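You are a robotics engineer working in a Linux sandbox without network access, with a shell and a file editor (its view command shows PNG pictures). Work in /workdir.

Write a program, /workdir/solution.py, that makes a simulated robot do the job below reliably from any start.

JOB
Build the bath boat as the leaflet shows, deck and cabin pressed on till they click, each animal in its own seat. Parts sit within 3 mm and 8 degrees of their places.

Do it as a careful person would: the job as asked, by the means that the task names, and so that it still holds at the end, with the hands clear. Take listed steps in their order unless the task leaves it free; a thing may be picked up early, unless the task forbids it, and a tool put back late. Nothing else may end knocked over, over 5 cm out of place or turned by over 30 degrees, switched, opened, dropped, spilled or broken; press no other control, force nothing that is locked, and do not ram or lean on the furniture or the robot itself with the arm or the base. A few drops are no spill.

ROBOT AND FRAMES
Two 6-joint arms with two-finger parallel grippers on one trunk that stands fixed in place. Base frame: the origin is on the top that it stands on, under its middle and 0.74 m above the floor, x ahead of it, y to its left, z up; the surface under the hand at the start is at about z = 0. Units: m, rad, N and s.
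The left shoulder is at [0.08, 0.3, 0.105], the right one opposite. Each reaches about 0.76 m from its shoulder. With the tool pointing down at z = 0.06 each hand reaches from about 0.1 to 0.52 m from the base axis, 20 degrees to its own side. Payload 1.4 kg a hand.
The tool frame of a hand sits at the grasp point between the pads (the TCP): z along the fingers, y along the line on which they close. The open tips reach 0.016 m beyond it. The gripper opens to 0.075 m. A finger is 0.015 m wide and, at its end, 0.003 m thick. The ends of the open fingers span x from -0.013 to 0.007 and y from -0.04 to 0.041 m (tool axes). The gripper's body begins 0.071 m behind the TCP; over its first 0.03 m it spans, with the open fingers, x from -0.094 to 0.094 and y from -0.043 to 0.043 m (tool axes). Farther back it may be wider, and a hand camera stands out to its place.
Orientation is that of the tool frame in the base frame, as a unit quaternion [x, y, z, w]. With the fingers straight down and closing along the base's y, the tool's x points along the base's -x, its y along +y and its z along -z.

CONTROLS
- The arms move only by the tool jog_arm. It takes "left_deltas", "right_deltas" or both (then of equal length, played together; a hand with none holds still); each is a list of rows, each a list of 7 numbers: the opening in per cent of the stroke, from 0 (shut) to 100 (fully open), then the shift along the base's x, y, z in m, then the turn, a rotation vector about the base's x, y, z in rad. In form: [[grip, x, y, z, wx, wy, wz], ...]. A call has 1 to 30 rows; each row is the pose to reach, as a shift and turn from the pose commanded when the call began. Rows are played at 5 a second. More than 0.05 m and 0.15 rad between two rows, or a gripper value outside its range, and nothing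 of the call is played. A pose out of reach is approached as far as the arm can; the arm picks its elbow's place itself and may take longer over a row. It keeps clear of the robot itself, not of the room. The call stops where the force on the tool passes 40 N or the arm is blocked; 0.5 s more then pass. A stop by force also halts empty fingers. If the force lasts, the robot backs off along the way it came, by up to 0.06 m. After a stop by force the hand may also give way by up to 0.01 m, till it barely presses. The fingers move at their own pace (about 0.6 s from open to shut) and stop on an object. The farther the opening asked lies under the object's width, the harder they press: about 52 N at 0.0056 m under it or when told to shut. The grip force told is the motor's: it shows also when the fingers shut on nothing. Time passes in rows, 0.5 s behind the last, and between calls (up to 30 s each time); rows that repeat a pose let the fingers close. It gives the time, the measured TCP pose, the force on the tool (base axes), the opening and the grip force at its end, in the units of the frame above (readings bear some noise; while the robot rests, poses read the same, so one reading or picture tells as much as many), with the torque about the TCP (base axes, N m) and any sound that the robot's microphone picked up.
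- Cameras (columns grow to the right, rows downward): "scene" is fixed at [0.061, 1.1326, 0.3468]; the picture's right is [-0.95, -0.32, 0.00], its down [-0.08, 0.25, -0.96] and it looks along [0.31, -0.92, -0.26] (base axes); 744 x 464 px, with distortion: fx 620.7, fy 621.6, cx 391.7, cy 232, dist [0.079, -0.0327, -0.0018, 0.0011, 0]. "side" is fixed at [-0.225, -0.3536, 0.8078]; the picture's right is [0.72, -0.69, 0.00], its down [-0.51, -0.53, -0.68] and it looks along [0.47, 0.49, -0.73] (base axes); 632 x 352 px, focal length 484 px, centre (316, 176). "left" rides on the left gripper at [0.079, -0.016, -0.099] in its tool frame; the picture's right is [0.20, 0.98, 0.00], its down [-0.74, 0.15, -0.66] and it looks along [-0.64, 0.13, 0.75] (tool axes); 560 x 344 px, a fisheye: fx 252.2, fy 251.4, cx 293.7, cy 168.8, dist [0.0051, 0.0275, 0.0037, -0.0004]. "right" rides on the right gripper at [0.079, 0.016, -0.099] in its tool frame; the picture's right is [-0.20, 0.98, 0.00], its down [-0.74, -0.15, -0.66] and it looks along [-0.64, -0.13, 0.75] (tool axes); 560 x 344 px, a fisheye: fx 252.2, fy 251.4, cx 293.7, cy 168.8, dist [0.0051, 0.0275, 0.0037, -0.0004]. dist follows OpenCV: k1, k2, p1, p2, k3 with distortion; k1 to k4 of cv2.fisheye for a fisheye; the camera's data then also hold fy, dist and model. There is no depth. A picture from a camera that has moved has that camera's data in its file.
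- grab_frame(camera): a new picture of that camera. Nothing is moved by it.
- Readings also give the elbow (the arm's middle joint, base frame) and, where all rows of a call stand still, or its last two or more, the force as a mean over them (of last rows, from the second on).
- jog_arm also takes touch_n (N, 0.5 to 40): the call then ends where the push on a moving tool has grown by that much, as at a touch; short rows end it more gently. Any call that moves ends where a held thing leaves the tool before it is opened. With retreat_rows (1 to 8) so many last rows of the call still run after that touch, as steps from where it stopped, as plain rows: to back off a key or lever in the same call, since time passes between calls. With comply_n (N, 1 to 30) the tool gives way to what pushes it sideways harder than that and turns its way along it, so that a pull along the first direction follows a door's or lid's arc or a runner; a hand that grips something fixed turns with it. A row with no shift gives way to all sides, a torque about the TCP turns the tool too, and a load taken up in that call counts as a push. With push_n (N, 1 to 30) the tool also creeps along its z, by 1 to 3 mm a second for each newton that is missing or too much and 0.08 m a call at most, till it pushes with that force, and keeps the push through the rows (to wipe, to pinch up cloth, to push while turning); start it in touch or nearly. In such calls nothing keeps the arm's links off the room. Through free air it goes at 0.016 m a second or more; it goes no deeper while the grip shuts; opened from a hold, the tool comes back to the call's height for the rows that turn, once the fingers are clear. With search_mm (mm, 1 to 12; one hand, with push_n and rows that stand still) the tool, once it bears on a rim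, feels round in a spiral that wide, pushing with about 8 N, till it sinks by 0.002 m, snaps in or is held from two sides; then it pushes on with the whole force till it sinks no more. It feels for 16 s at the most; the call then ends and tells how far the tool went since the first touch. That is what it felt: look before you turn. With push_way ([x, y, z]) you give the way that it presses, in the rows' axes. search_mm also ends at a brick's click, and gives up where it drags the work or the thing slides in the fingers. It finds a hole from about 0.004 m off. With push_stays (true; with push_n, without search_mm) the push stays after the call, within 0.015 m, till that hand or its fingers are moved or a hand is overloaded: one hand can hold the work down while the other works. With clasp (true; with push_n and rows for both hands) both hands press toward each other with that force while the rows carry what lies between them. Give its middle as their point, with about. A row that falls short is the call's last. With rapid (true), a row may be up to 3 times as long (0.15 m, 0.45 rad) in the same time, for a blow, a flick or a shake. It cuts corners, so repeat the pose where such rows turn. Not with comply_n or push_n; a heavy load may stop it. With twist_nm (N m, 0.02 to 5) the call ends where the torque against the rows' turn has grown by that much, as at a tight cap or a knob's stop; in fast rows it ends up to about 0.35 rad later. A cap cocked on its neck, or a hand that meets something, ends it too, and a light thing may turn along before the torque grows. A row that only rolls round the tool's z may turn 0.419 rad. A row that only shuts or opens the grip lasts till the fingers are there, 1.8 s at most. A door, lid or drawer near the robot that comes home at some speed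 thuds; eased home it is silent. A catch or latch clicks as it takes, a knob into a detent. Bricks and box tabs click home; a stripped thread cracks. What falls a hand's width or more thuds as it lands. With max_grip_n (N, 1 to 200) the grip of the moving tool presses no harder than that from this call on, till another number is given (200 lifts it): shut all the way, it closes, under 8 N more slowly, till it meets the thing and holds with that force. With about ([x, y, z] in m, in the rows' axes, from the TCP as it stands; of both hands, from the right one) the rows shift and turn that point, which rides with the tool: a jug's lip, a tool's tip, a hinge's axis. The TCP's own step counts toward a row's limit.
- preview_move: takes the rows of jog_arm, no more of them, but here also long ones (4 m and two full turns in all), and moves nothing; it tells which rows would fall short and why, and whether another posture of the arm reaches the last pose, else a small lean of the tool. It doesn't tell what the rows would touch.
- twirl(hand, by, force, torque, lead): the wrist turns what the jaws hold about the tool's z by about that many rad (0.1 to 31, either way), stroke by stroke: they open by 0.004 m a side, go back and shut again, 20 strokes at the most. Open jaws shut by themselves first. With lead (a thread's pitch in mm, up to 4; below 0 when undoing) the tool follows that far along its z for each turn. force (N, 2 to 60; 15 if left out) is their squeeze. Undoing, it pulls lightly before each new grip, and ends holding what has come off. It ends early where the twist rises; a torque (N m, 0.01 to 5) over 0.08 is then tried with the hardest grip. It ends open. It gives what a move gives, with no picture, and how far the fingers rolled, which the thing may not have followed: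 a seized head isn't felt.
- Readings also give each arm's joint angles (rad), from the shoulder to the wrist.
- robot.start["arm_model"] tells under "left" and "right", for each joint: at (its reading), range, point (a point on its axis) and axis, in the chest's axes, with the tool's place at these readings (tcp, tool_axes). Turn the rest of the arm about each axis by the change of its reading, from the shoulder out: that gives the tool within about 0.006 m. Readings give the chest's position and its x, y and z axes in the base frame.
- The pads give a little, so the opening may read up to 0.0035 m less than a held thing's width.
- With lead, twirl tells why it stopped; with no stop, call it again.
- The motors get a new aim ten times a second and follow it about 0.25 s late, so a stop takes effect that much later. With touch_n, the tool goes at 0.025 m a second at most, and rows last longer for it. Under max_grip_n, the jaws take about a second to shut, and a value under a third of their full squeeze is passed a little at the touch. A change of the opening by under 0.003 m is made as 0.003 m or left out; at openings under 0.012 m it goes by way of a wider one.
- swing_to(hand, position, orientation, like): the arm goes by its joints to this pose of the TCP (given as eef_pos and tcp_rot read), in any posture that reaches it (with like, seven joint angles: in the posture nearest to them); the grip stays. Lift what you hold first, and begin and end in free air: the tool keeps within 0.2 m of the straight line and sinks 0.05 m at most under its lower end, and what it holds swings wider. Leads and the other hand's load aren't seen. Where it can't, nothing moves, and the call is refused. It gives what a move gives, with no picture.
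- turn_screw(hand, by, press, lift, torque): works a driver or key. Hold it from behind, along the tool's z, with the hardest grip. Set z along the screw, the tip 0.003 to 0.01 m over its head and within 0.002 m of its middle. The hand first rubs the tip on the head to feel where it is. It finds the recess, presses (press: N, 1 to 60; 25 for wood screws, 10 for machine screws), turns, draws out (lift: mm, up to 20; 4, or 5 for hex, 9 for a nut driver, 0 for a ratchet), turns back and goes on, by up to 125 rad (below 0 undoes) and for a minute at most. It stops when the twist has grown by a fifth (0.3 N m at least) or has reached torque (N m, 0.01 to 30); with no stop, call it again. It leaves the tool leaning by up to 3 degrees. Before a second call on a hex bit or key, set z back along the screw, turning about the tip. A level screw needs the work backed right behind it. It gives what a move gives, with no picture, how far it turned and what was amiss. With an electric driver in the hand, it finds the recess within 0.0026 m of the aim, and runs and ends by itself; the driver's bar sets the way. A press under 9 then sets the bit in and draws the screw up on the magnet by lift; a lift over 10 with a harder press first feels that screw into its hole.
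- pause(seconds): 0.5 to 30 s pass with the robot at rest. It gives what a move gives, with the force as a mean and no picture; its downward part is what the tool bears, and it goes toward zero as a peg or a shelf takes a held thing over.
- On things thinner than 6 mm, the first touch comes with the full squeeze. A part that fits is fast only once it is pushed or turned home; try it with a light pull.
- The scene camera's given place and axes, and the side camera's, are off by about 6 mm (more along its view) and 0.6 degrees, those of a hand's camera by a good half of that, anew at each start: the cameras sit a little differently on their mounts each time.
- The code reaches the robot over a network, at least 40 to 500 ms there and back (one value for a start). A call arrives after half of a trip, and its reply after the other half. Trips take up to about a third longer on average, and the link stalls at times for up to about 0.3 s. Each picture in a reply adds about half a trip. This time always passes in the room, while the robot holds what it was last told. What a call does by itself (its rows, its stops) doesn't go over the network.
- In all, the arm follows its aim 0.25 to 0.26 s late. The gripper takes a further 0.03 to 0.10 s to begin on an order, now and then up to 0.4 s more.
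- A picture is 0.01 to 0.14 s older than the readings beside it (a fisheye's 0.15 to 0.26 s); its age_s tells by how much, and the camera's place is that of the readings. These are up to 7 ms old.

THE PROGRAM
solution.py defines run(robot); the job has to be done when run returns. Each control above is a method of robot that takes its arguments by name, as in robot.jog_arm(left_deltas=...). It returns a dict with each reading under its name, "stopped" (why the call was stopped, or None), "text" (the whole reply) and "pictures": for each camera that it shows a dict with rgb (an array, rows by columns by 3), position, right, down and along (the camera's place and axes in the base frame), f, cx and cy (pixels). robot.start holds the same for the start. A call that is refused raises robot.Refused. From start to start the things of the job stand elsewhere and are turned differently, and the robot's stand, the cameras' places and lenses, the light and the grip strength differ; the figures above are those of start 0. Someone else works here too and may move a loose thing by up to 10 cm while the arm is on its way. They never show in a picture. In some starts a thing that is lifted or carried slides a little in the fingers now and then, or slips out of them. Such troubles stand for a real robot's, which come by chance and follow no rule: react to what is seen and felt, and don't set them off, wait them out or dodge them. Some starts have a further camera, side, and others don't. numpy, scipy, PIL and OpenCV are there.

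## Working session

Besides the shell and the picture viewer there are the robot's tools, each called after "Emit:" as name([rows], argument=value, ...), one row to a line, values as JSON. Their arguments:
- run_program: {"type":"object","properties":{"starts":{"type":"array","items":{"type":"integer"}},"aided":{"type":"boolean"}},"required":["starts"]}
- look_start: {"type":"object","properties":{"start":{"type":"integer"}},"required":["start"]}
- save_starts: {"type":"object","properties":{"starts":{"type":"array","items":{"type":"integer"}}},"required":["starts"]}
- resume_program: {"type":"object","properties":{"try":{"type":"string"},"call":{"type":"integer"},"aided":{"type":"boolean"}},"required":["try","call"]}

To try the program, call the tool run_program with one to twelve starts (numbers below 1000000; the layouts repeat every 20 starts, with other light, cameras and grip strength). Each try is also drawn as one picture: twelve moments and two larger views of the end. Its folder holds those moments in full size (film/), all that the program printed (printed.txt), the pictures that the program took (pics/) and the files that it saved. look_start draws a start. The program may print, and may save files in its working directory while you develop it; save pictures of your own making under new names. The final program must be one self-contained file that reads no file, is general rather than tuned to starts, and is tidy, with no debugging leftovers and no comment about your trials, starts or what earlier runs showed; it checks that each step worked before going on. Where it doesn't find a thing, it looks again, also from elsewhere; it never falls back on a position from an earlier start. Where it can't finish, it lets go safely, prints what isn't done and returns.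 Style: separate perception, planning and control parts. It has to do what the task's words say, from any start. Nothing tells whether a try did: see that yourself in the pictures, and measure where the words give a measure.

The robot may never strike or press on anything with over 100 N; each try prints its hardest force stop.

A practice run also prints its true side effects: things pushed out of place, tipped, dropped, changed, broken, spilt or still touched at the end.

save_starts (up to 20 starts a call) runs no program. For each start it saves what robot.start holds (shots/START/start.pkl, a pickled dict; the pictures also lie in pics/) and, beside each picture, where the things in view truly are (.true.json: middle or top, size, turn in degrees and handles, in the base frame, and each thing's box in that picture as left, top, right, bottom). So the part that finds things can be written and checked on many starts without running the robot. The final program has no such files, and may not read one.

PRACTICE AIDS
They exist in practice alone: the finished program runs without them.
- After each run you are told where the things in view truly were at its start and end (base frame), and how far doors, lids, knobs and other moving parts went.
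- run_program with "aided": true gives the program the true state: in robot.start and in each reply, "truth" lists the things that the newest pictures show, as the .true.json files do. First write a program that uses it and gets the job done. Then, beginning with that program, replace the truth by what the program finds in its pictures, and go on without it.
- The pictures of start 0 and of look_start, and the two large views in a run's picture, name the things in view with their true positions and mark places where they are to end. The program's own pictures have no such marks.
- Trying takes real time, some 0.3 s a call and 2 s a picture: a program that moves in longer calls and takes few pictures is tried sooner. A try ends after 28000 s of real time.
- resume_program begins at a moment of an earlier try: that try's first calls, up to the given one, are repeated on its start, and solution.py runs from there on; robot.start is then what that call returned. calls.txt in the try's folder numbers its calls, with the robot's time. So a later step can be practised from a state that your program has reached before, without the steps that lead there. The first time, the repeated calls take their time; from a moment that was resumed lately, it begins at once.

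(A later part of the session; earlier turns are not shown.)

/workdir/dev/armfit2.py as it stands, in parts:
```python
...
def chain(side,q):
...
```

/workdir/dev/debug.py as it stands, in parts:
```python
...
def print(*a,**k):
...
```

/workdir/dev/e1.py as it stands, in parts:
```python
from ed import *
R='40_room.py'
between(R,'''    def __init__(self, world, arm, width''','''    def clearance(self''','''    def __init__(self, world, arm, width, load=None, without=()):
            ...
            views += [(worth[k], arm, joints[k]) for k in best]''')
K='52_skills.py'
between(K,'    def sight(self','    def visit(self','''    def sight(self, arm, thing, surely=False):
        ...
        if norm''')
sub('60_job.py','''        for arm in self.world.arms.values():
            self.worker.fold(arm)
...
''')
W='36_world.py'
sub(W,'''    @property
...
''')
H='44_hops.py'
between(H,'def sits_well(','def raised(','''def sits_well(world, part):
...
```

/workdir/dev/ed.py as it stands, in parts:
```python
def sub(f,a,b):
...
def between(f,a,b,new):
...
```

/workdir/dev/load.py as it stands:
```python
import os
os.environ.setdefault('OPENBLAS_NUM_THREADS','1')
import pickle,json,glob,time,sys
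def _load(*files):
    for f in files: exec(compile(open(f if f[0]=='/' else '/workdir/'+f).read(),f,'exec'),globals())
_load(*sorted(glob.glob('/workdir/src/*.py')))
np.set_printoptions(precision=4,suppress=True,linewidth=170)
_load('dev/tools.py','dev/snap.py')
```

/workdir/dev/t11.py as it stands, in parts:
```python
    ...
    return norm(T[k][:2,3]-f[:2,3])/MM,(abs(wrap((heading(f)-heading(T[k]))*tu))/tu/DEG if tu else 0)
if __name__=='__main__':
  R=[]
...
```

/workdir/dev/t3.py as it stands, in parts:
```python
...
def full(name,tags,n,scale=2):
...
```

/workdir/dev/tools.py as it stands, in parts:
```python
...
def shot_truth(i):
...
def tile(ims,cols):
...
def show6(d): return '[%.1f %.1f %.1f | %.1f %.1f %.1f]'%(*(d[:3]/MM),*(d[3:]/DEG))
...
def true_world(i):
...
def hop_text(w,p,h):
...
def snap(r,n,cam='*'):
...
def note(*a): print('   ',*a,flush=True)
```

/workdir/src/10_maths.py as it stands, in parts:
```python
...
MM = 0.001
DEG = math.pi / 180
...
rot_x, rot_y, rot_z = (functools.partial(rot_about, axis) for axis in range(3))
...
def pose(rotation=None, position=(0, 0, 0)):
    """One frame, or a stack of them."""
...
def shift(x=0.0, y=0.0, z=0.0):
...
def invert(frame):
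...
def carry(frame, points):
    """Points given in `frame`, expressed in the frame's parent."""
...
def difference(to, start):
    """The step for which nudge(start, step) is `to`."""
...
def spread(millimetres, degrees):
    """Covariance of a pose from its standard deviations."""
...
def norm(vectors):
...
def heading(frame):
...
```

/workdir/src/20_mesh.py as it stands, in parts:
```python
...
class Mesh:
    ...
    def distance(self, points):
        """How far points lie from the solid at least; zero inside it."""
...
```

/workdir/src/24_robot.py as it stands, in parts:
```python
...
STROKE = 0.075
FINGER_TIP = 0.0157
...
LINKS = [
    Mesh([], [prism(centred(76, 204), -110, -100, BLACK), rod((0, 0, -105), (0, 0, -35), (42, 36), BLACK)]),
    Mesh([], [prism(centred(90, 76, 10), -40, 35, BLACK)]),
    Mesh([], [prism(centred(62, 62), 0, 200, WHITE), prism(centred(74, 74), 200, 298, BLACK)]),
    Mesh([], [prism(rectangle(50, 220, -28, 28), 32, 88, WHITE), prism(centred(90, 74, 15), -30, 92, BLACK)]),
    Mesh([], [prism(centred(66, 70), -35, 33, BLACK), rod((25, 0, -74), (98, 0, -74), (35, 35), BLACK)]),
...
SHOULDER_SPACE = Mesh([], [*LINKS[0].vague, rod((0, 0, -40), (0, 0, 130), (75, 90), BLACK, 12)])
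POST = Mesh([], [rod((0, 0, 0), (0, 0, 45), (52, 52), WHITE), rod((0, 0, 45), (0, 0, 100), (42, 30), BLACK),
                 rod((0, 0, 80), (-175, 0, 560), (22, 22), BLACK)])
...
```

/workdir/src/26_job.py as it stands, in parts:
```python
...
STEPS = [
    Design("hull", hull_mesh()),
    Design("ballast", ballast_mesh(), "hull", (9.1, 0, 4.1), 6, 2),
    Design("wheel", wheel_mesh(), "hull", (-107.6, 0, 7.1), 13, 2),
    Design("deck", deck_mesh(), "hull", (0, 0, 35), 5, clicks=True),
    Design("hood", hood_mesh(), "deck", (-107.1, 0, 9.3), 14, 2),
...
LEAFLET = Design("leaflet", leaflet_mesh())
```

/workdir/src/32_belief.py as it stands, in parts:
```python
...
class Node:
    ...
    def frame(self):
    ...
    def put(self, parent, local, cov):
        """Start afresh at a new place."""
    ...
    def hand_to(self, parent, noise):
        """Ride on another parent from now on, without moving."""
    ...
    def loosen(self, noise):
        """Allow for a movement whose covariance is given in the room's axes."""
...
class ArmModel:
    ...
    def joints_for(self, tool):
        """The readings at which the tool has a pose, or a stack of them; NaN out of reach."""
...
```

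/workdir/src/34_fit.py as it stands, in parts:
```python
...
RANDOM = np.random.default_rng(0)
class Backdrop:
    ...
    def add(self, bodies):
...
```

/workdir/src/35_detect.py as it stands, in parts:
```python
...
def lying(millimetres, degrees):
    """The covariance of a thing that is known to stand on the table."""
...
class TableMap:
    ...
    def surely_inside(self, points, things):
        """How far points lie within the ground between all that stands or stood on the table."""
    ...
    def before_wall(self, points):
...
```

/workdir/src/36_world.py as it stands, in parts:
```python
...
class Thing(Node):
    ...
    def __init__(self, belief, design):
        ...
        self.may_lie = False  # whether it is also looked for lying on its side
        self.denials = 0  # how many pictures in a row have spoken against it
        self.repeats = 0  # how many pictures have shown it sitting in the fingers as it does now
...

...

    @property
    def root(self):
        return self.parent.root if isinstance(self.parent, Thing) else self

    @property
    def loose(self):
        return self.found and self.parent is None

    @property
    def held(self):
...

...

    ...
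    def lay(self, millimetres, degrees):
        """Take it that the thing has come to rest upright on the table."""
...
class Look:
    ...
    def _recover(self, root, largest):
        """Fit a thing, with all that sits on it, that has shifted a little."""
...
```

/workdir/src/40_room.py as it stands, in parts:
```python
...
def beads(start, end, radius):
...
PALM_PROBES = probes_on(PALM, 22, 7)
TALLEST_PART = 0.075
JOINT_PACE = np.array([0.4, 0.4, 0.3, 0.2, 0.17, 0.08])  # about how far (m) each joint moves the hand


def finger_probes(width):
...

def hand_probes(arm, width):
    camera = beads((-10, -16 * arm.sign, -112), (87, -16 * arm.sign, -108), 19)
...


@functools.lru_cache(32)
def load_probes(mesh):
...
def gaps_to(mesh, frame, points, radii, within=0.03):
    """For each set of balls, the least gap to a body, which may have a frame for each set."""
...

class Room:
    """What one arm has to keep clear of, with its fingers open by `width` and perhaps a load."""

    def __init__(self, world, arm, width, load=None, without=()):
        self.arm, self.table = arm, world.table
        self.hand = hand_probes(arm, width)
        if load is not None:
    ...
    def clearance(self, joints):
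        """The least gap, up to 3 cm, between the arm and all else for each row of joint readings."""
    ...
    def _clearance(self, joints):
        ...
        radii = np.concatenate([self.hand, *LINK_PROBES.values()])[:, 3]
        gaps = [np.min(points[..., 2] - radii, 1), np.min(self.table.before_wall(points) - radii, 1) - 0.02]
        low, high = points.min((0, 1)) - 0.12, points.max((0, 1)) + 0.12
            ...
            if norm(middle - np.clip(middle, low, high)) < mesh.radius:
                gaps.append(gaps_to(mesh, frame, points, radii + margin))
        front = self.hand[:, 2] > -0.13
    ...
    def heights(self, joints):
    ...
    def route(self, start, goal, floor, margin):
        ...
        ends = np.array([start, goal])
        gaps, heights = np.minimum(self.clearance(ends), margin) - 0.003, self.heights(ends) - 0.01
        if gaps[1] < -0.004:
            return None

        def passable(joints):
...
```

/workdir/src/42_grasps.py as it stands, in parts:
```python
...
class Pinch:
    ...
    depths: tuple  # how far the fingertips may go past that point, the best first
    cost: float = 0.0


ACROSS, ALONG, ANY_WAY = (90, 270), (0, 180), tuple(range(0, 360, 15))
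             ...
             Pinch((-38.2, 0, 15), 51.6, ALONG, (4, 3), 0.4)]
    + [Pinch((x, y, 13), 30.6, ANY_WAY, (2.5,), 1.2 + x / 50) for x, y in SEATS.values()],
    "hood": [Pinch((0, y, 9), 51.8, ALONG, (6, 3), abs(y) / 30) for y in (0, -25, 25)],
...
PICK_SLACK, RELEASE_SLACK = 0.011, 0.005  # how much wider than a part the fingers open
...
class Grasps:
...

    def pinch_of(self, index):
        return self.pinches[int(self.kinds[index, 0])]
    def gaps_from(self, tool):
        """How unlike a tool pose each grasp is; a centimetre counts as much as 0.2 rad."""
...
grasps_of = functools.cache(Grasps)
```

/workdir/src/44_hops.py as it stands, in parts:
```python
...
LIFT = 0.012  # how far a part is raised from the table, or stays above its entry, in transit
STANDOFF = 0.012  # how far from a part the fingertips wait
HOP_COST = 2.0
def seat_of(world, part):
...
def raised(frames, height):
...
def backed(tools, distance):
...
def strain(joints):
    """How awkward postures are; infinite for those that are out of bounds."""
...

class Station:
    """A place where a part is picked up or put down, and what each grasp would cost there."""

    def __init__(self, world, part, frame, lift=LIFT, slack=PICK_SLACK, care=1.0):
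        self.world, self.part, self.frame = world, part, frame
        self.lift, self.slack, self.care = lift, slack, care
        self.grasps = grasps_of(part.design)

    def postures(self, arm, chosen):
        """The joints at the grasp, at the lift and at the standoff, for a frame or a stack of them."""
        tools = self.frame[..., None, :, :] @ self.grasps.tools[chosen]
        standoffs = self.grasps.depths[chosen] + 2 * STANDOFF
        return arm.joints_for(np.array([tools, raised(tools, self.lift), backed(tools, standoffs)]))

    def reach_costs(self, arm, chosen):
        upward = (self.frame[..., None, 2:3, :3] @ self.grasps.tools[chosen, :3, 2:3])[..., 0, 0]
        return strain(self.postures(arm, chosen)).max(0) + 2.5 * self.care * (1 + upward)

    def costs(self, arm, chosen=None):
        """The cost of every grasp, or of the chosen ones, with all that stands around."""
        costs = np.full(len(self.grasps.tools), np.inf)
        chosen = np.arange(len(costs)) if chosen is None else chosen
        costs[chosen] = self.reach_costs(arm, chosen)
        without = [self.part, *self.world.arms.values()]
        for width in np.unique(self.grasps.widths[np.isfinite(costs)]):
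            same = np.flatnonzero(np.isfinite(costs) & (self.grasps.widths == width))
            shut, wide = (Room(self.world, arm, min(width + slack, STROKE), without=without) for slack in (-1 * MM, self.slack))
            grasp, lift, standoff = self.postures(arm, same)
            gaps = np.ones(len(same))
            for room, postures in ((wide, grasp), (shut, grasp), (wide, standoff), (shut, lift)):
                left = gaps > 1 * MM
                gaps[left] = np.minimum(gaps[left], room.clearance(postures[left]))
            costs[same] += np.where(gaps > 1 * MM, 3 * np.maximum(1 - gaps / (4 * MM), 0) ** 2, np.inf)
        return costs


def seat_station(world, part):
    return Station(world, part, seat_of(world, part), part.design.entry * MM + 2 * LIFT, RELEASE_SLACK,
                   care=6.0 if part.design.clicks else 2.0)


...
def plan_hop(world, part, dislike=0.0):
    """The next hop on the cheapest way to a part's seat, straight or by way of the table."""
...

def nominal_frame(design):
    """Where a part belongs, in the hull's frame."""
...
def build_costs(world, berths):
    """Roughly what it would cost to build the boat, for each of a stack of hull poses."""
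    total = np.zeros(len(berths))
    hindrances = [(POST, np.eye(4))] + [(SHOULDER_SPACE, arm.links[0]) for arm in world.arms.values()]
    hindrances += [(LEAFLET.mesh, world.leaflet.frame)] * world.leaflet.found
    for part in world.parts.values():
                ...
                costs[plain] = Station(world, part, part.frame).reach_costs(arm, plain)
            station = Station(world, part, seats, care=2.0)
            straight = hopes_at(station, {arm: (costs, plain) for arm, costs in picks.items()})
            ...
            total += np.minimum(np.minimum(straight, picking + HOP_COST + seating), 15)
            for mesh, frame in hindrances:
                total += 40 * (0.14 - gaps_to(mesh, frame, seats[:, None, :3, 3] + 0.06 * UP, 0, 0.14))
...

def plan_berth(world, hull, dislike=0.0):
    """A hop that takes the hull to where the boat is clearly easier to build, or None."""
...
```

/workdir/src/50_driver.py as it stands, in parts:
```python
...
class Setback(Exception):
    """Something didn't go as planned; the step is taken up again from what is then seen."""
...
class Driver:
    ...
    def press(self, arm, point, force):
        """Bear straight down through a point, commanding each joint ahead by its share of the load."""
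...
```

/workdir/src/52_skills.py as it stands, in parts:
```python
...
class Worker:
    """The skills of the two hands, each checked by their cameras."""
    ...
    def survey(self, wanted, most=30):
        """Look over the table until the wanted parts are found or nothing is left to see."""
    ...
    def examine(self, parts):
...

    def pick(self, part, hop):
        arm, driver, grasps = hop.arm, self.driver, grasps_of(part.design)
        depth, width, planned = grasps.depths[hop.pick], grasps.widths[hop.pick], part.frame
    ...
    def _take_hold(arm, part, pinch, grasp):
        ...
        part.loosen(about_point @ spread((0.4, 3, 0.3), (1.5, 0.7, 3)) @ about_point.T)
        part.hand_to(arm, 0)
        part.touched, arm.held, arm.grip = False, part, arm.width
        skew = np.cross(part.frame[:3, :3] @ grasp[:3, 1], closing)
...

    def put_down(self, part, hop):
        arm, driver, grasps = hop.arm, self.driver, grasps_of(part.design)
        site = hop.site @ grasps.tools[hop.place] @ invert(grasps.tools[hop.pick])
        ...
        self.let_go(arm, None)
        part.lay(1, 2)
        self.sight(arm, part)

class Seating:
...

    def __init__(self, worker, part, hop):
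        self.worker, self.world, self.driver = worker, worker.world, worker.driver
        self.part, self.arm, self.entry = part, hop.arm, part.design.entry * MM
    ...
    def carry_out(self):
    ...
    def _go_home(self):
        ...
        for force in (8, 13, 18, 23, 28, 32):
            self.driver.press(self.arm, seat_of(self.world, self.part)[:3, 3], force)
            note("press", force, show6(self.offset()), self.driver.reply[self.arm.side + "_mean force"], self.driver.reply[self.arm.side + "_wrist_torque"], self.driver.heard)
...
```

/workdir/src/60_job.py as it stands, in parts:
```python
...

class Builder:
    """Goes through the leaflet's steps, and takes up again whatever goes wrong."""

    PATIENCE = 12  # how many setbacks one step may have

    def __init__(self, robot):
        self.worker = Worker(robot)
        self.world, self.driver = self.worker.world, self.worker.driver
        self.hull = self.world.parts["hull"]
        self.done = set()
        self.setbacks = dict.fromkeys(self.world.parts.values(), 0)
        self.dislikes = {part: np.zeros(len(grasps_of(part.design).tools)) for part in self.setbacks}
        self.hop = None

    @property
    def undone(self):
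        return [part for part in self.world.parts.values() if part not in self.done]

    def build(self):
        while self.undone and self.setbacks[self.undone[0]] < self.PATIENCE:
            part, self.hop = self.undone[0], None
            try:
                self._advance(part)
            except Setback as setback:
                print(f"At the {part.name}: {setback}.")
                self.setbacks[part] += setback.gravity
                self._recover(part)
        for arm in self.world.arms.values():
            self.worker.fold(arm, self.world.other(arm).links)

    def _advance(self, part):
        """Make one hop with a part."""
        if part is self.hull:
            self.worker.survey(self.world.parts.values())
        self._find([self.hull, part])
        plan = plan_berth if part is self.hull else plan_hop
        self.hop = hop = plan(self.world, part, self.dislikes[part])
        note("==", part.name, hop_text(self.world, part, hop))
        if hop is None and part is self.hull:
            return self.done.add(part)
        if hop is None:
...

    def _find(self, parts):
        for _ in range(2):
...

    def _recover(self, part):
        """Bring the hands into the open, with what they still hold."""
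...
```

```bash
cd /workdir/dev; cat > t28.py <<'E'
from load import *
import load;load.note=lambda *a:0
def why(w,p):
    for what,st in (('pick',Station(w,p,p.frame)),('seat',seat_station(w,p))):
        for arm in w.arms.values():
            g=st.grasps;al=np.arange(len(g.tools));rc=st.reach_costs(arm,al);c=st.costs(arm);s=''
            if np.isfinite(rc).any() and not np.isfinite(c).any():
                for t in w.things:
                    if t is p or t.seated: continue
                    t.found=False;k=np.isfinite(st.costs(arm)).sum();t.found=True
                    if k: s+=' %s:%d'%(t.name,k)
                wall=w.table.wall;w.table.wall=None;s+=' wall:%d'%np.isfinite(st.costs(arm)).sum();w.table.wall=wall
            print('     ',what,arm.side[0],'r%.2f'%norm(st.frame[:2,3]-arm.foot[:2,3]),'reach',np.isfinite(rc).sum(),'free',np.isfinite(c).sum(),s)
for i in map(int,sys.argv[1:]):
    w=true_world(i);h=w.parts['hull'];hop=plan_berth(w,h)
    if hop: h.put(None,hop.site,lying(1,1))
    for d in STEPS[1:]:
        p=w.parts[d.name]
        if not p.found: print(i,d.name,'not in truth')
        elif plan_hop(w,p) is None: print(i,d.name,p.frame[:2,3].round(2),round(heading(p.frame)/DEG));why(w,p)
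        p.put(w.parts[d.base],shift(*np.array(d.seat)*MM),lying(1,1));p.found=True
E
(python3 t28.py 1 6 9 10 > a.out 2>&1 & python3 t28.py 11 12 18 > b.out 2>&1; wait); cat a.out b.out | grep -v "seat.*free [1-9]" | cut -c1-200
```

```text
1 fore funnel [ 0.7  -0.12] -94
      pick l r0.76 reach 28 free 0  wall:0
      pick r r0.66 reach 97 free 0  leaflet:10 wall:0
6 lifebuoy [ 0.28 -0.1 ] 58
      pick l r0.45 reach 384 free 0  hull:246 wall:0
      pick r r0.29 reach 472 free 0  hull:305 wall:0
9 ballast [ 0.14 -0.24] -133
      pick l r0.55 reach 24 free 0  wall:0
      pick r r0.09 reach 68 free 0  wall:0
9 wheel [ 0.7  -0.04] 100
      pick l r0.71 reach 4 free 0  wall:0
      pick r r0.68 reach 5 free 1 
10 wheel [ 0.36 -0.16] 138
      pick l r0.54 reach 12 free 0  hull:8 wall:0
      pick r r0.32 reach 37 free 0  hull:32 wall:0
11 hood [ 0.15 -0.22] -142
      pick l r0.53 reach 40 free 0  wall:0
      pick r r0.11 reach 104 free 0  giraffe:2 wall:2
11 mast [ 0.44 -0.27] 117
      pick l r0.68 reach 84 free 0  leaflet:2 wall:0
      pick r r0.37 reach 184 free 0  leaflet:22 wall:16
12 aft funnel [0.2  0.08] -178
      pick l r0.25 reach 473 free 0  hull:333 wall:0
      pick r r0.40 reach 407 free 0  hull:243 wall:0
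12 fore funnel [0.31 0.12] 164
      pick l r0.30 reach 453 free 0  hull:317 wall:0
      pick r r0.48 reach 303 free 0  hull:185 wall:0
18 aft funnel [0.19 0.05] -128
      pick l r0.28 reach 457 free 0  hull:329 wall:0
      pick r r0.37 reach 418 free 0  hull:259 wall:0
```

```bash
cd /workdir/dev; python3 - <<'E'
from load import *
ims=[]
for i,c in ((1,'right'),(9,'scene'),(11,'right'),(1,'scene'),(9,'right'),(11,'scene')):
    ims.append(cv2.resize(cv2.imread(glob.glob(f'/workdir/shots/{i}/pics/*_{c}.png')[0]),(620,385)))
    if c=='right': T=shot_truth(i);print(i,'leaflet' in T and (T['leaflet'][:2,3].round(3),round(heading(T['leaflet'])/DEG)))
cv2.imwrite('v/a.png',tile(ims,3))
for r,n,i in (('015_start20',726,0),('015_start22',41,2),('015_start23',13,3),('015_start24',97,4),('014',545,18)):
    w=snap(r,n)[0];T=shot_truth(i)['leaflet'];print(r,show6(difference(invert(T)@w.leaflet.frame,np.eye(4))),w.table.before_wall(T[:3,3]).round(3))
E
```

```text
1 (array([0.559, 0.094]), 44)
11 (array([ 0.605, -0.027]), -45)
9 (array([ 0.453, -0.363]), -89)
015_start20 [7.2 1.4 0.0 | 0.0 -0.0 2.0] 0.101
015_start22 [5.4 -10.2 0.0 | -0.0 0.0 0.7] 0.112
015_start23 [5.4 59.4 -0.0 | -0.0 0.0 0.7] 0.135
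015_start24 [1.7 -19.1 -0.0 | 0.0 0.0 0.9] 0.156
014 [1.7 1.1 0.0 | 0.0 -0.0 -0.1] 0.092
```

View /workdir/dev/v/a.png

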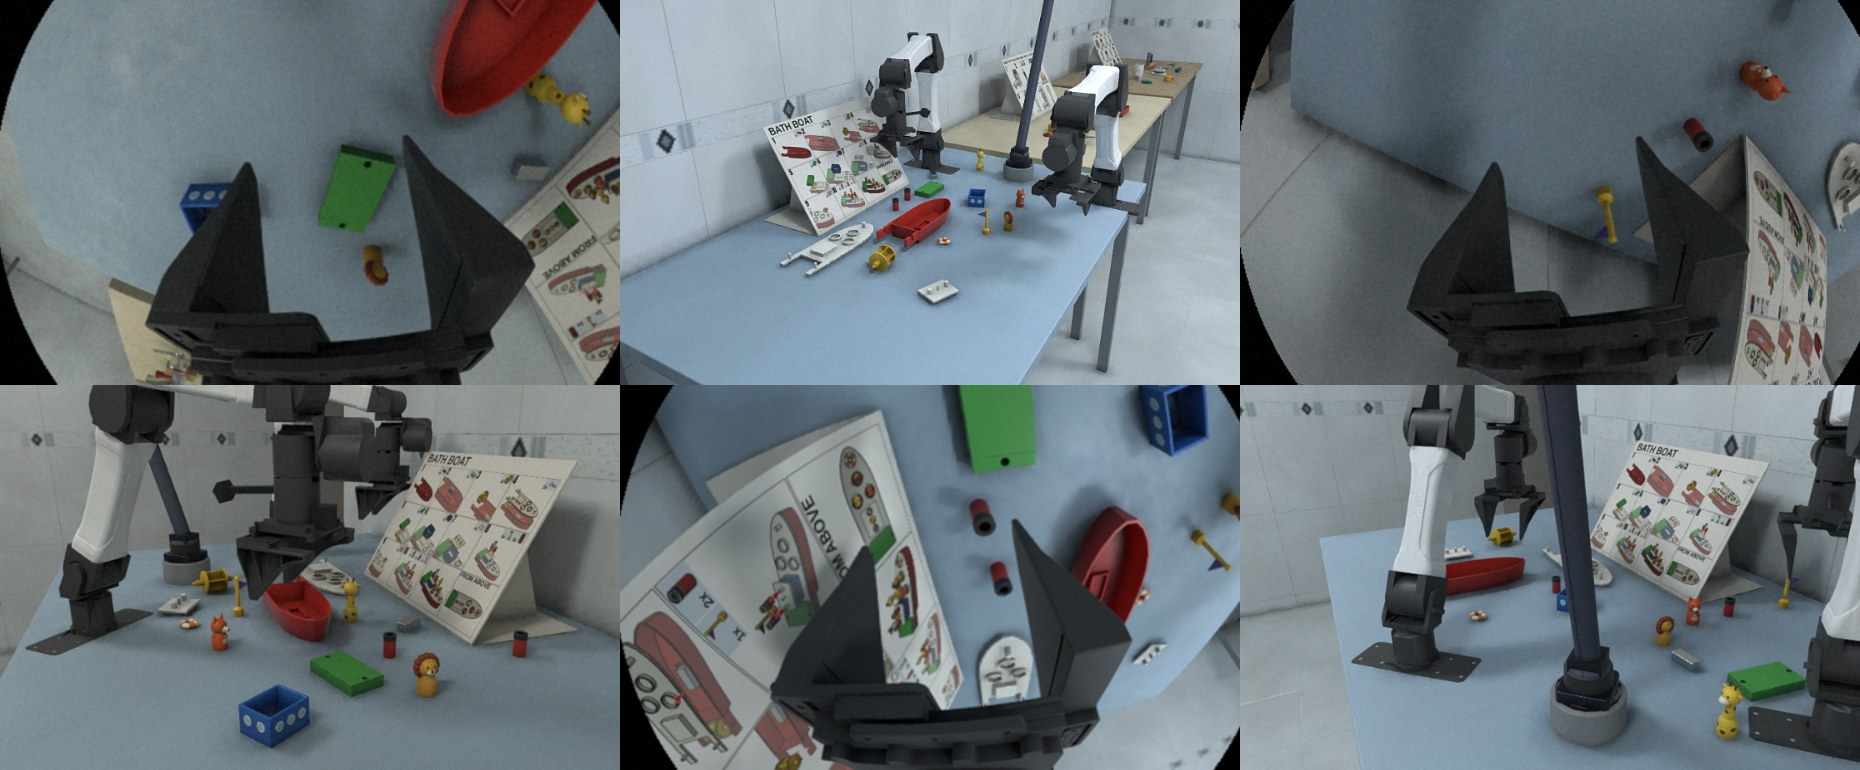

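```bash
cd /workdir/dev; cat > /tmp/e.py <<'E'
import sys;sys.path.insert(0,'/workdir/dev')
from ed import *
# soft margins
sub('40_room.py','''class Room:
    """What one''','''def guarded(gaps, margin):
    """Gaps less a margin, into which they may reach at a cost: within it they count for little."""
    return np.maximum(gaps - margin, np.minimum((gaps - margin / 5) / (0.8 * margin / AMPLE + 1), AMPLE))


class Room:
    """What one''')
sub('40_room.py','TALLEST_PART = 0.075\n','TALLEST_PART = 0.075\nTIGHT, AMPLE = 1 * MM, 4 * MM  # the least gap that a hand may leave, and one that is enough\n')
sub('40_room.py','np.min(self.table.before_wall(points) - radii, 1) - 0.02]','guarded(np.min(self.table.before_wall(points) - radii, 1), 0.02)]')
sub('40_room.py','gaps.append(gaps_to(mesh, frame, points, radii + margin))','gaps.append(guarded(gaps_to(mesh, frame, points, radii, 0.03 + margin), margin))')
sub('40_room.py','''        gaps, heights = np.minimum(self.clearance(ends), margin) - 0.003, self.heights(ends) - 0.01
        if gaps[1] < -0.004:
            return None
''','''        gaps, heights = np.minimum(self.clearance(ends), margin), self.heights(ends) - 0.01
        if gaps[1] < -1 * MM:
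            return None
        gaps -= np.clip(0.4 * np.abs(gaps), 0.6 * MM, 3 * MM)
''')
# grasps
sub('42_grasps.py','''    cost: float = 0.0
''','''    cost: float = 0.0
    seats: bool = True  # whether it is fit to put the part into its seat
''')
sub('42_grasps.py','ANY_WAY, (2.5,), 1.2 + x / 50) for','ANY_WAY, (2.5,), 1.2 + x / 50, False) for')
sub('42_grasps.py','''    def pinch_of(self''','''    def clear_table(self, frame):
        """Which grasps keep the hand above the table while the part has this pose."""
        tools, probes = frame @ self.tools, np.r_[finger_probes(self.widths.min()), PALM_PROBES, camera_probes(0)]
        return np.min(tools[:, 2, :3] @ probes[:, :3].T - probes[:, 3], 1) + tools[:, 2, 3] > TIGHT

    def shared(self, costs):
        """For each grasp, the least cost in its family."""
        least = np.full(self.families.max() + 1, np.inf)
        np.minimum.at(least, self.families, costs)
        return least[self.families]

    def pinch_of(self''')
between('40_room.py','def hand_probes(arm, width):','@functools.lru_cache(32)','''def camera_probes(sign):
    return beads((-10, -16 * sign, -112), (87, -16 * sign, -108), 19)


''')
sub('40_room.py','self.hand = hand_probes(arm, width)','self.hand = np.r_[finger_probes(width), PALM_PROBES, camera_probes(arm.sign)]')
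between('44_hops.py','class Station:','def nominal_frame','''class Station:
    """A place where a part is picked up or put down, and what each grasp would cost there.

    It may also be a stack of places at which the part lies in the same way.
    """

    def __init__(self, world, part, frame, lift=LIFT, slack=PICK_SLACK, care=1.0):
        self.world, self.part, self.frame = world, part, frame
        self.lift, self.slack, self.care = lift, slack, care
        self.grasps = grasps_of(part.design)
        self.usable = self.grasps.clear_table(frame.reshape(-1, 4, 4)[0])
        self.gone, self.added = [part], []  # things to think away, and bodies to think there

    def postures(self, arm, chosen):
        """The joints at the grasp, at the lift and at the standoff."""
        tools = self.frame[..., None, :, :] @ self.grasps.tools[chosen]
        standoffs = self.grasps.depths[chosen] + 2 * STANDOFF
        return arm.joints_for(np.array([tools, raised(tools, self.lift), backed(tools, standoffs)]))

    def reach_costs(self, arm, chosen):
        upward = (self.frame[..., None, 2:3, :3] @ self.grasps.tools[chosen, :3, 2:3])[..., 0, 0]
        costs = strain(self.postures(arm, chosen)).max(0) + 2.5 * self.care * (1 + upward)
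        return np.where(self.usable[chosen], costs, np.inf)

    def costs(self, arm, chosen=None):
        """The cost of every grasp, or of the chosen ones, with all that stands around."""
        costs = np.full(len(self.grasps.tools), np.inf)
        chosen = np.flatnonzero(self.usable) if chosen is None else chosen
        costs[chosen] = self.reach_costs(arm, chosen)
        for width in np.unique(self.grasps.widths[np.isfinite(costs)]):
            same = np.flatnonzero(np.isfinite(costs) & (self.grasps.widths == width))
            shut, wide = (self._room(arm, min(width + slack, STROKE)) for slack in (-1 * MM, self.slack))
            grasp, lift, standoff = self.postures(arm, same)
            gaps = np.ones(len(same))
            for room, postures in ((wide, grasp), (shut, grasp), (wide, standoff), (shut, lift)):
                left = gaps > TIGHT
                gaps[left] = np.minimum(gaps[left], room.clearance(postures[left]))
            costs[same] += np.where(gaps > TIGHT, 3 * np.maximum(1 - gaps / AMPLE, 0) ** 2, np.inf)
        return costs

    def least_cost(self):
        return min(np.min(self.costs(arm) + self.grasps.costs) for arm in self.world.arms.values())

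    def _room(self, arm, width):
        room = Room(self.world, arm, width, without=[*self.gone, *self.world.arms.values()])
        room.bodies += self.added
        return room


def seat_station(world, part):
    station = Station(world, part, seat_of(world, part), part.design.entry * MM + 2 * LIFT, RELEASE_SLACK,
                      care=6.0 if part.design.clicks else 2.0)
    station.usable &= [station.grasps.pinch_of(k).seats for k in range(len(station.usable))]
    return station


@dataclasses.dataclass
class Hop:
    """One pick and place. The two grasps differ by a turn of the part that changes nothing."""

    part: Thing
    arm: ArmModel
    pick: int
    place: int
    site: np.ndarray  # where the part is put on the table, or None for its seat
    cost: float


def cheapest(hops):
    return min((hop for hop in hops if hop is not None and np.isfinite(hop.cost)), key=lambda hop: hop.cost, default=None)


def best_hop(part, arm, pick_costs, place_costs, site=None):
    grasps = grasps_of(part.design)
    totals = pick_costs + grasps.shared(place_costs) + grasps.costs
    pick = np.argmin(totals)
    place = np.argmin(np.where(grasps.families == grasps.families[pick], place_costs, np.inf))
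    return Hop(part, arm, pick, place, site, totals[pick])


def free_sites(world, part, rest, spacing=0.025):
    """Poses on the table, lying as in `rest`, that leave room around a part, and how cramped each is."""
    x, y = np.meshgrid(np.arange(-0.1, 0.7, spacing), np.arange(-0.7, 0.7, spacing))
    spots = np.c_[x.ravel(), y.ravel(), np.zeros(x.size)]
    spots = spots[world.table.surely_inside(spots, world.things) > 0.01]
    turns = np.arange(0, 360 // (part.design.turns or 360) if rest[2, 2] > 0.97 else 360, 15) * DEG
    sites = pose(rot_z(turns), spots[:, None]).reshape(-1, 4, 4) @ rest
    probes = load_probes(part.mesh)[:, :3]
    outline = probes[np.unique((carry(rest, probes)[:, :2] / 0.016).round() + 0.0, axis=0, return_index=True)[1]]
    points = carry(sites, outline)[..., :2]
    gaps = world.table.surely_inside(points, world.things).min(1) + 0.055
    room = np.full(len(sites), 0.07)
    bodies = [(thing.mesh, thing.frame, thing.root.name in ("hull", "leaflet"))
              for thing in world.things if thing.root is not part]
    bodies += [(LINKS[0], arm.links[0], False) for arm in world.arms.values()] + [(POST, np.eye(4), True)]
    for tall in (False, True):
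        taken = np.concatenate([carry(frame, load_probes(mesh)[:, :3]) for mesh, frame, kind in bodies if kind == tall])
        left = gaps > 0.022
        apart = cKDTree(taken[taken[:, 2] < 0.15, :2]).query(points[left], distance_upper_bound=0.12)[0].min(1)
        gaps[left], room[left] = np.minimum(gaps[left], apart), np.minimum(room[left], apart / (1 + 0.6 * tall))
    return sites[gaps > 0.022], 3 * (1 - room[gaps > 0.022] / 0.07) ** 2


def kindred(grasps, costs, most=30):
    """The grasps of the families that cost least, and of a sample of the others."""
    order = np.argsort(costs + grasps.costs)[:np.isfinite(costs).sum()]
    families = list(dict.fromkeys(grasps.families[order]))
    families = families[:most // 2] + families[most // 2::max(2 * len(families) // most, 1)]
    return np.flatnonzero(np.isin(grasps.families, families))


def pick_costs(world, part):
    """For each arm, what each grasp costs as the part stands; in a hand, only its grasp counts."""
    if not part.held:
        return {arm: Station(world, part, part.frame).costs(arm) + part.dislike for arm in world.arms.values()}
    gaps = grasps_of(part.design).gaps_from(invert(part.local))
    return {arm: np.where((gaps == gaps.min()) & (arm is part.parent), 0, np.inf) for arm in world.arms.values()}


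def plan_hop(world, part):
    """The next hop on the cheapest way to a part's seat, straight or by way of the table."""
    grasps, arms = grasps_of(part.design), world.arms.values()
    picks = pick_costs(world, part)
    seats = {arm: seat_station(world, part).costs(arm) + part.dislike for arm in arms}
    straight = cheapest(best_hop(part, arm, picks[arm], seats[arm]) for arm in arms)
    picking, seating = (min(np.min(costs[arm] + grasps.costs) for arm in arms) for costs in (picks, seats))
    if straight and straight.cost <= picking + seating + HOP_COST or picking + seating == np.inf:
        return straight
    roundabout = np.where(grasps.clear_table(np.eye(4)), seating + 3 * HOP_COST, np.inf)
    onward = {arm: np.minimum(seats[arm], roundabout) for arm in arms}
    rests = [np.eye(4)] + [part.rest] * (part.rest[2, 2] < 0.97)
    return cheapest([straight] + [hop_to_table(world, part, rest, picks, onward) for rest in rests])


def hop_to_table(world, part, rest, picks, onward):
    """The best hop to a site, given what each arm's grasps cost before it and after it."""
    sites, crowding = free_sites(world, part, rest)
    if len(sites) == 0:
        return None
    stations = Station(world, part, sites)
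    grasps, barred = stations.grasps, stations.grasps.shared(np.where(stations.usable, 0, np.inf))
    ends = [{arm: (costs, kindred(grasps, costs + barred)) for arm, costs in end.items()} for end in (picks, onward)]
    hopes, best = HOP_COST + crowding + sum(hopes_at(stations, end) for end in ends), None
    for _ in range(30):
        k = np.argmin(hopes)
        if hopes[k] >= (best.cost - 0.3 if best else np.inf):
            break
        station = Station(world, part, sites[k])
        there, further = (cheapest(best_hop(part, arm, costs, station.costs(arm, chosen), sites[k])
                                   for arm, (costs, chosen) in end.items()) for end in ends)
        if there and further:
            there.cost += further.cost + HOP_COST + crowding[k]
            best = cheapest([best, there])
        hopes += np.exp(-norm(difference(sites, sites[k]) * [30, 30, 30, 2, 2, 2]))
        hopes[k] = np.inf
    return best


def hopes_at(stations, end):
    """For a stack of sites, the least that a hop between each and one end can cost."""
    grasps, hopes = stations.grasps, np.full(len(stations.frame), np.inf)
    for arm, (costs, chosen) in end.items():
        for family in np.unique(grasps.families[chosen]):
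            members = np.flatnonzero(grasps.families == family)
            usable = members[stations.usable[members]]
            here = stations.reach_costs(arm, usable).min(1, initial=np.inf)
            hopes = np.minimum(hopes, here + np.min(costs[members] + grasps.costs[members]))
    return hopes


def plan_clearing(world, part):
    """A hop that takes a part to where there is room for it."""
    anyhow = dict.fromkeys(world.arms.values(), np.zeros(len(grasps_of(part.design).tools)))
    return hop_to_table(world, part, part.rest, pick_costs(world, part), anyhow)


def boxed_in(world, part):
    """Whether the growing boat will make a loose part much harder to pick up than it is now."""
    hull, earlier = world.parts["hull"], STEPS[1:STEPS.index(part.design)]
    if hull.mesh.distance(carry(invert(hull.frame), part.frame[:3, 3])) > 0.1:
        return False
    later = Station(world, part, part.frame)
    later.gone += [world.parts[design.name] for design in earlier]
    later.added += [(design.mesh, hull.frame @ nominal_frame(design), 0) for design in earlier]
    return later.least_cost() > Station(world, part, part.frame).least_cost() + HOP_COST


def hindrances(world, part):
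    """The loose parts near a part or its seat, the nearest first."""
    places = np.array([part.frame[:3, 3], seat_of(world, part)[:3, 3]])
    gaps = {other: other.mesh.distance(carry(invert(other.frame), places)).min()
            for other in world.parts.values() if other.loose and other.design.base and other is not part}
    return sorted((other for other in gaps if gaps[other] < 0.1), key=gaps.get)


''')
between('44_hops.py','def plan_berth',None,'''def plan_berth(world, hull):
    """A hop that takes the hull to where the boat is clearly easier to build, or None."""
    grasps, picks = grasps_of(hull.design), pick_costs(world, hull)
    sites, crowding = free_sites(world, hull, np.eye(4))
    if len(sites) == 0:
        return None
    end = {arm: (costs, kindred(grasps, costs)) for arm, costs in picks.items()}
    moving = hopes_at(Station(world, hull, sites), end) + crowding
    fair = RANDOM.permutation(np.flatnonzero(np.isfinite(moving)))[:900]
    totals = build_costs(world, np.r_[hull.frame[None], sites[fair]])
    staying, totals = np.inf if hull.held else totals[0], totals[1:] + moving[fair]
    note("berth", round(staying, 1), len(fair), np.sort(totals)[:3].round(1))
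    for k in fair[np.argsort(totals)[:min(20, np.sum(totals < staying - 2 * HOP_COST))]]:
        station = Station(world, hull, sites[k])
        hop = cheapest(best_hop(hull, arm, costs, station.costs(arm, chosen), sites[k]) for arm, (costs, chosen) in end.items())
        if hop:
            return hop
    return None
''')
sub('44_hops.py','''    hindrances = [(POST, np.eye(4))] + [(SHOULDER_SPACE, arm.links[0]) for arm in world.arms.values()]
    hindrances += [(LEAFLET''','''    towers = [(POST, np.eye(4))] + [(SHOULDER_SPACE, arm.links[0]) for arm in world.arms.values()]
    towers += [(LEAFLET''')
sub('44_hops.py','for mesh, frame in hindrances:','for mesh, frame in towers:')
sub('44_hops.py','station = Station(world, part, seats, care=2.0)','station = Station(world, part, seats, care=6.0 if part.design.clicks else 2.0)')
sub('44_hops.py','''            for mesh, frame in towers:''','''            apart = world.parts["hull"].mesh.distance(carry(invert(berths), part.frame[None, :3, 3]))[:, 0]
            total += HOP_COST * np.clip(2 - (apart - part.mesh.radius / 2) / 0.03, 0, 1)
            for mesh, frame in towers:''')
sub('36_world.py','''        self.denials = 0  # how''','''        self.dislike = 0.0  # for each grasp, how badly it and its like have done
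        self.lay_as = np.eye(4)  # how it lay when it was picked up
        self.denials = 0  # how''')
sub('36_world.py','''    @property
    def footprint''','''    @property
    def rest(self):
        """The way in which it lies on the table, or last lay."""
        if self.held:
            return self.lay_as
        return np.eye(4) if self.upright else shift(*-self.frame[:2, 3]) @ self.frame

    @property
    def footprint''')
sub('52_skills.py','''        part.hand_to(arm, 0)
''','''        part.lay_as = part.rest
        part.hand_to(arm, 0)
''')
sub('52_skills.py','''        part.lay(1, 2)
''','''        if part.upright:
            part.lay(1, 2)
        else:
            part.loosen(spread(2, 4))
''')
sub('52_skills.py','self.driver.press(self.arm, seat_of(self.world, self.part)[:3, 3], force)','self.driver.press(self.arm, carry(self.arm.frame, (0, 0, FINGER_TIP - 2 * MM)), force)')
between('60_job.py','class Builder:','    def _find(self','''class Builder:
    """Goes through the leaflet's steps, and takes up again whatever goes wrong."""

    PATIENCE = 12  # how many setbacks one step may have

    def __init__(self, robot):
        self.worker = Worker(robot)
        self.world, self.driver = self.worker.world, self.worker.driver
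        self.hull = self.world.parts["hull"]
        self.done, self.cleared = set(), set()
        self.setbacks = dict.fromkeys(self.world.parts.values(), 0)
        self.hop = None

    @property
    def undone(self):
        return [part for part in self.world.parts.values() if part not in self.done]

    def build(self):
        while self.undone and self.setbacks[self.undone[0]] < self.PATIENCE:
            part, self.hop = self.undone[0], None
            try:
                self._advance(part)
            except Setback as setback:
                print(f"At the {part.name}: {setback}.")
                self.setbacks[part] += setback.gravity
                self._recover()
        for arm in self.world.arms.values():
            self.worker.fold(arm, self.world.other(arm).links)

    def _advance(self, part):
        """Make one hop that serves a step."""
        if part is self.hull:
            self.worker.survey(self.world.parts.values())
        self._find([self.hull, part])
        self.hop = hop = self._choose(part)
        note("==", part.name, hop and hop.part.name, hop and hop_text(self.world, hop.part, hop))
        if hop is None and part is self.hull and not part.held:
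            return self.done.add(part)
        if hop is None:
            self.worker.examine([part])
            raise Setback("no grasp is in reach", 3)
        if not hop.part.held:
            self.worker.pick(hop)
        if hop.site is None:
            Seating(self.worker, hop).carry_out()
            return self._verify(part, hop.arm)
        self.worker.put_down(hop)
        self.setbacks[part] += 0.5
        if part is self.hull:
            self.done.add(part)
        elif hop.part is not part:
            self.cleared.add(hop.part)

    def _choose(self, part):
        """The hop for a step: with its own part, or with one that is, or will be, in the way."""
        world = self.world
        if part is self.hull:
            return plan_berth(world, part)
        others = [other for other in self.undone if other is not part]
        for other in others:
            if other.held:
                return plan_clearing(world, other)
        if part.held:
            return plan_hop(world, part)
        movable = [other for other in others if other.loose and other not in self.cleared]
        hops = itertools.chain((plan_clearing(world, other) for other in movable if boxed_in(world, other)),
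                               (plan_hop(world, part) for _ in [0]),
                               (plan_clearing(world, other) for other in hindrances(world, part) if other in movable))
        return next(filter(None, hops), None)

''')
sub('60_job.py','def _recover(self, part):','def _recover(self):')
sub('60_job.py','''            grasps = grasps_of(part.design)
            self.dislikes[part] += 0.4''','''            grasps = grasps_of(self.hop.part.design)
            self.hop.part.dislike += 0.4''')
sub('52_skills.py','''    def pick(self, part, hop):
        arm, driver, grasps = hop.arm, self.driver, grasps_of(part.design)''','''    def pick(self, hop):
        part, arm, driver, grasps = hop.part, hop.arm, self.driver, grasps_of(hop.part.design)''')
sub('52_skills.py','''    def put_down(self, part, hop):
        arm, driver, grasps = hop.arm, self.driver, grasps_of(part.design)''','''    def put_down(self, hop):
        part, arm, driver, grasps = hop.part, hop.arm, self.driver, grasps_of(hop.part.design)''')
sub('52_skills.py','''    def __init__(self, worker, part, hop):
''','''    def __init__(self, worker, hop):
        part = hop.part
''')
E
python3 /tmp/e.py; cat > t22.py <<'E'
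from load import *
import load;load.note=lambda *a:0
def sim(w,start=0):
    b=Builder.__new__(Builder);b.world=w;b.hull=w.parts['hull'];b.done=set(list(w.parts.values())[:start]);b.cleared=set();out=[]
    for p in list(w.parts.values())[start:]:
        o=[]
        for k in range(6 if p.found else 0):
            t=time.time();h=b._choose(p);t=time.time()-t
            o.append(('-' if p is b.hull else 'NONE') if h is None else '%s%s%.0f/%.1f'%('' if h.part is p else '['+h.part.name+']',h.arm.side[0],grasps_of(h.part.design).widths[h.pick]/MM,h.cost)+('(%.0fs)'%t)*(t>8))
            if h is None or h.site is None: break
            h.part.put(None,h.site,lying(1,1))
            if h.part is not p: b.cleared.add(h.part)
            if p is b.hull: break
        if p is not b.hull: p.put(w.parts[p.design.base],shift(*np.array(p.design.seat)*MM),lying(1,1));p.found=True
        b.done.add(p);out.append(p.name.split()[-1][:3]+':'+'>'.join(o))
    return ' '.join(out)
if __name__=='__main__':
  for i in map(int,sys.argv[1:]): print(i,sim(true_world(i)),flush=True)
E
(timeout 560 python3 t22.py 1 9 6 0 2 3 4 5 7 8 > a.out 2>&1 & timeout 560 python3 t22.py 11 12 10 18 13 14 15 16 17 19 > b.out 2>&1; wait); cat a.out b.out | cut -c1-330
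```

```text
Traceback (most recent call last):
  File "/workdir/dev/t22.py", line 18, in <module>
    for i in map(int,sys.argv[1:]): print(i,sim(true_world(i)),flush=True)
                                            ~~~^^^^^^^^^^^^^^^
  File "/workdir/dev/t22.py", line 8, in sim
    t=time.time();h=b._choose(p);t=time.time()-t
                    ~~~~~~~~~^^^
  File "/workdir/src/60_job.py", line 74, in _choose
    return next(filter(None, hops), None)
  File "/workdir/src/60_job.py", line 72, in <genexpr>
    (plan_hop(world, part) for _ in [0]),
     ~~~~~~~~^^^^^^^^^^^^^
  File "/workdir/src/44_hops.py", line 175, in plan_hop
    rests = [np.eye(4)] + [part.rest] * (part.rest[2, 2] < 0.97)
                          ~~~~~~~~~~~~^~~~~~~~~~~~~~~~~~~~~~~~~~
TypeError: can't multiply sequence by non-int of type 'numpy.bool'
Traceback (most recent call last):
  File "/workdir/dev/t22.py", line 18, in <module>
    for i in map(int,sys.argv[1:]): print(i,sim(true_world(i)),flush=True)
                                            ~~~^^^^^^^^^^^^^^^
  File "/workdir/dev/t22.py", line 8, in sim
    t=time.time();h=b._choose(p);t=time.time()-t
                    ~~~~~~~~~^^^
  File "/workdir/src/60_job.py", line 74, in _choose
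    return next(filter(None, hops), None)
  File "/workdir/src/60_job.py", line 72, in <genexpr>
    (plan_hop(world, part) for _ in [0]),
     ~~~~~~~~^^^^^^^^^^^^^
  File "/workdir/src/44_hops.py", line 175, in plan_hop
    rests = [np.eye(4)] + [part.rest] * (part.rest[2, 2] < 0.97)
                          ~~~~~~~~~~~~^~~~~~~~~~~~~~~~~~~~~~~~~~
TypeError: can't multiply sequence by non-int of type 'numpy.bool'
```

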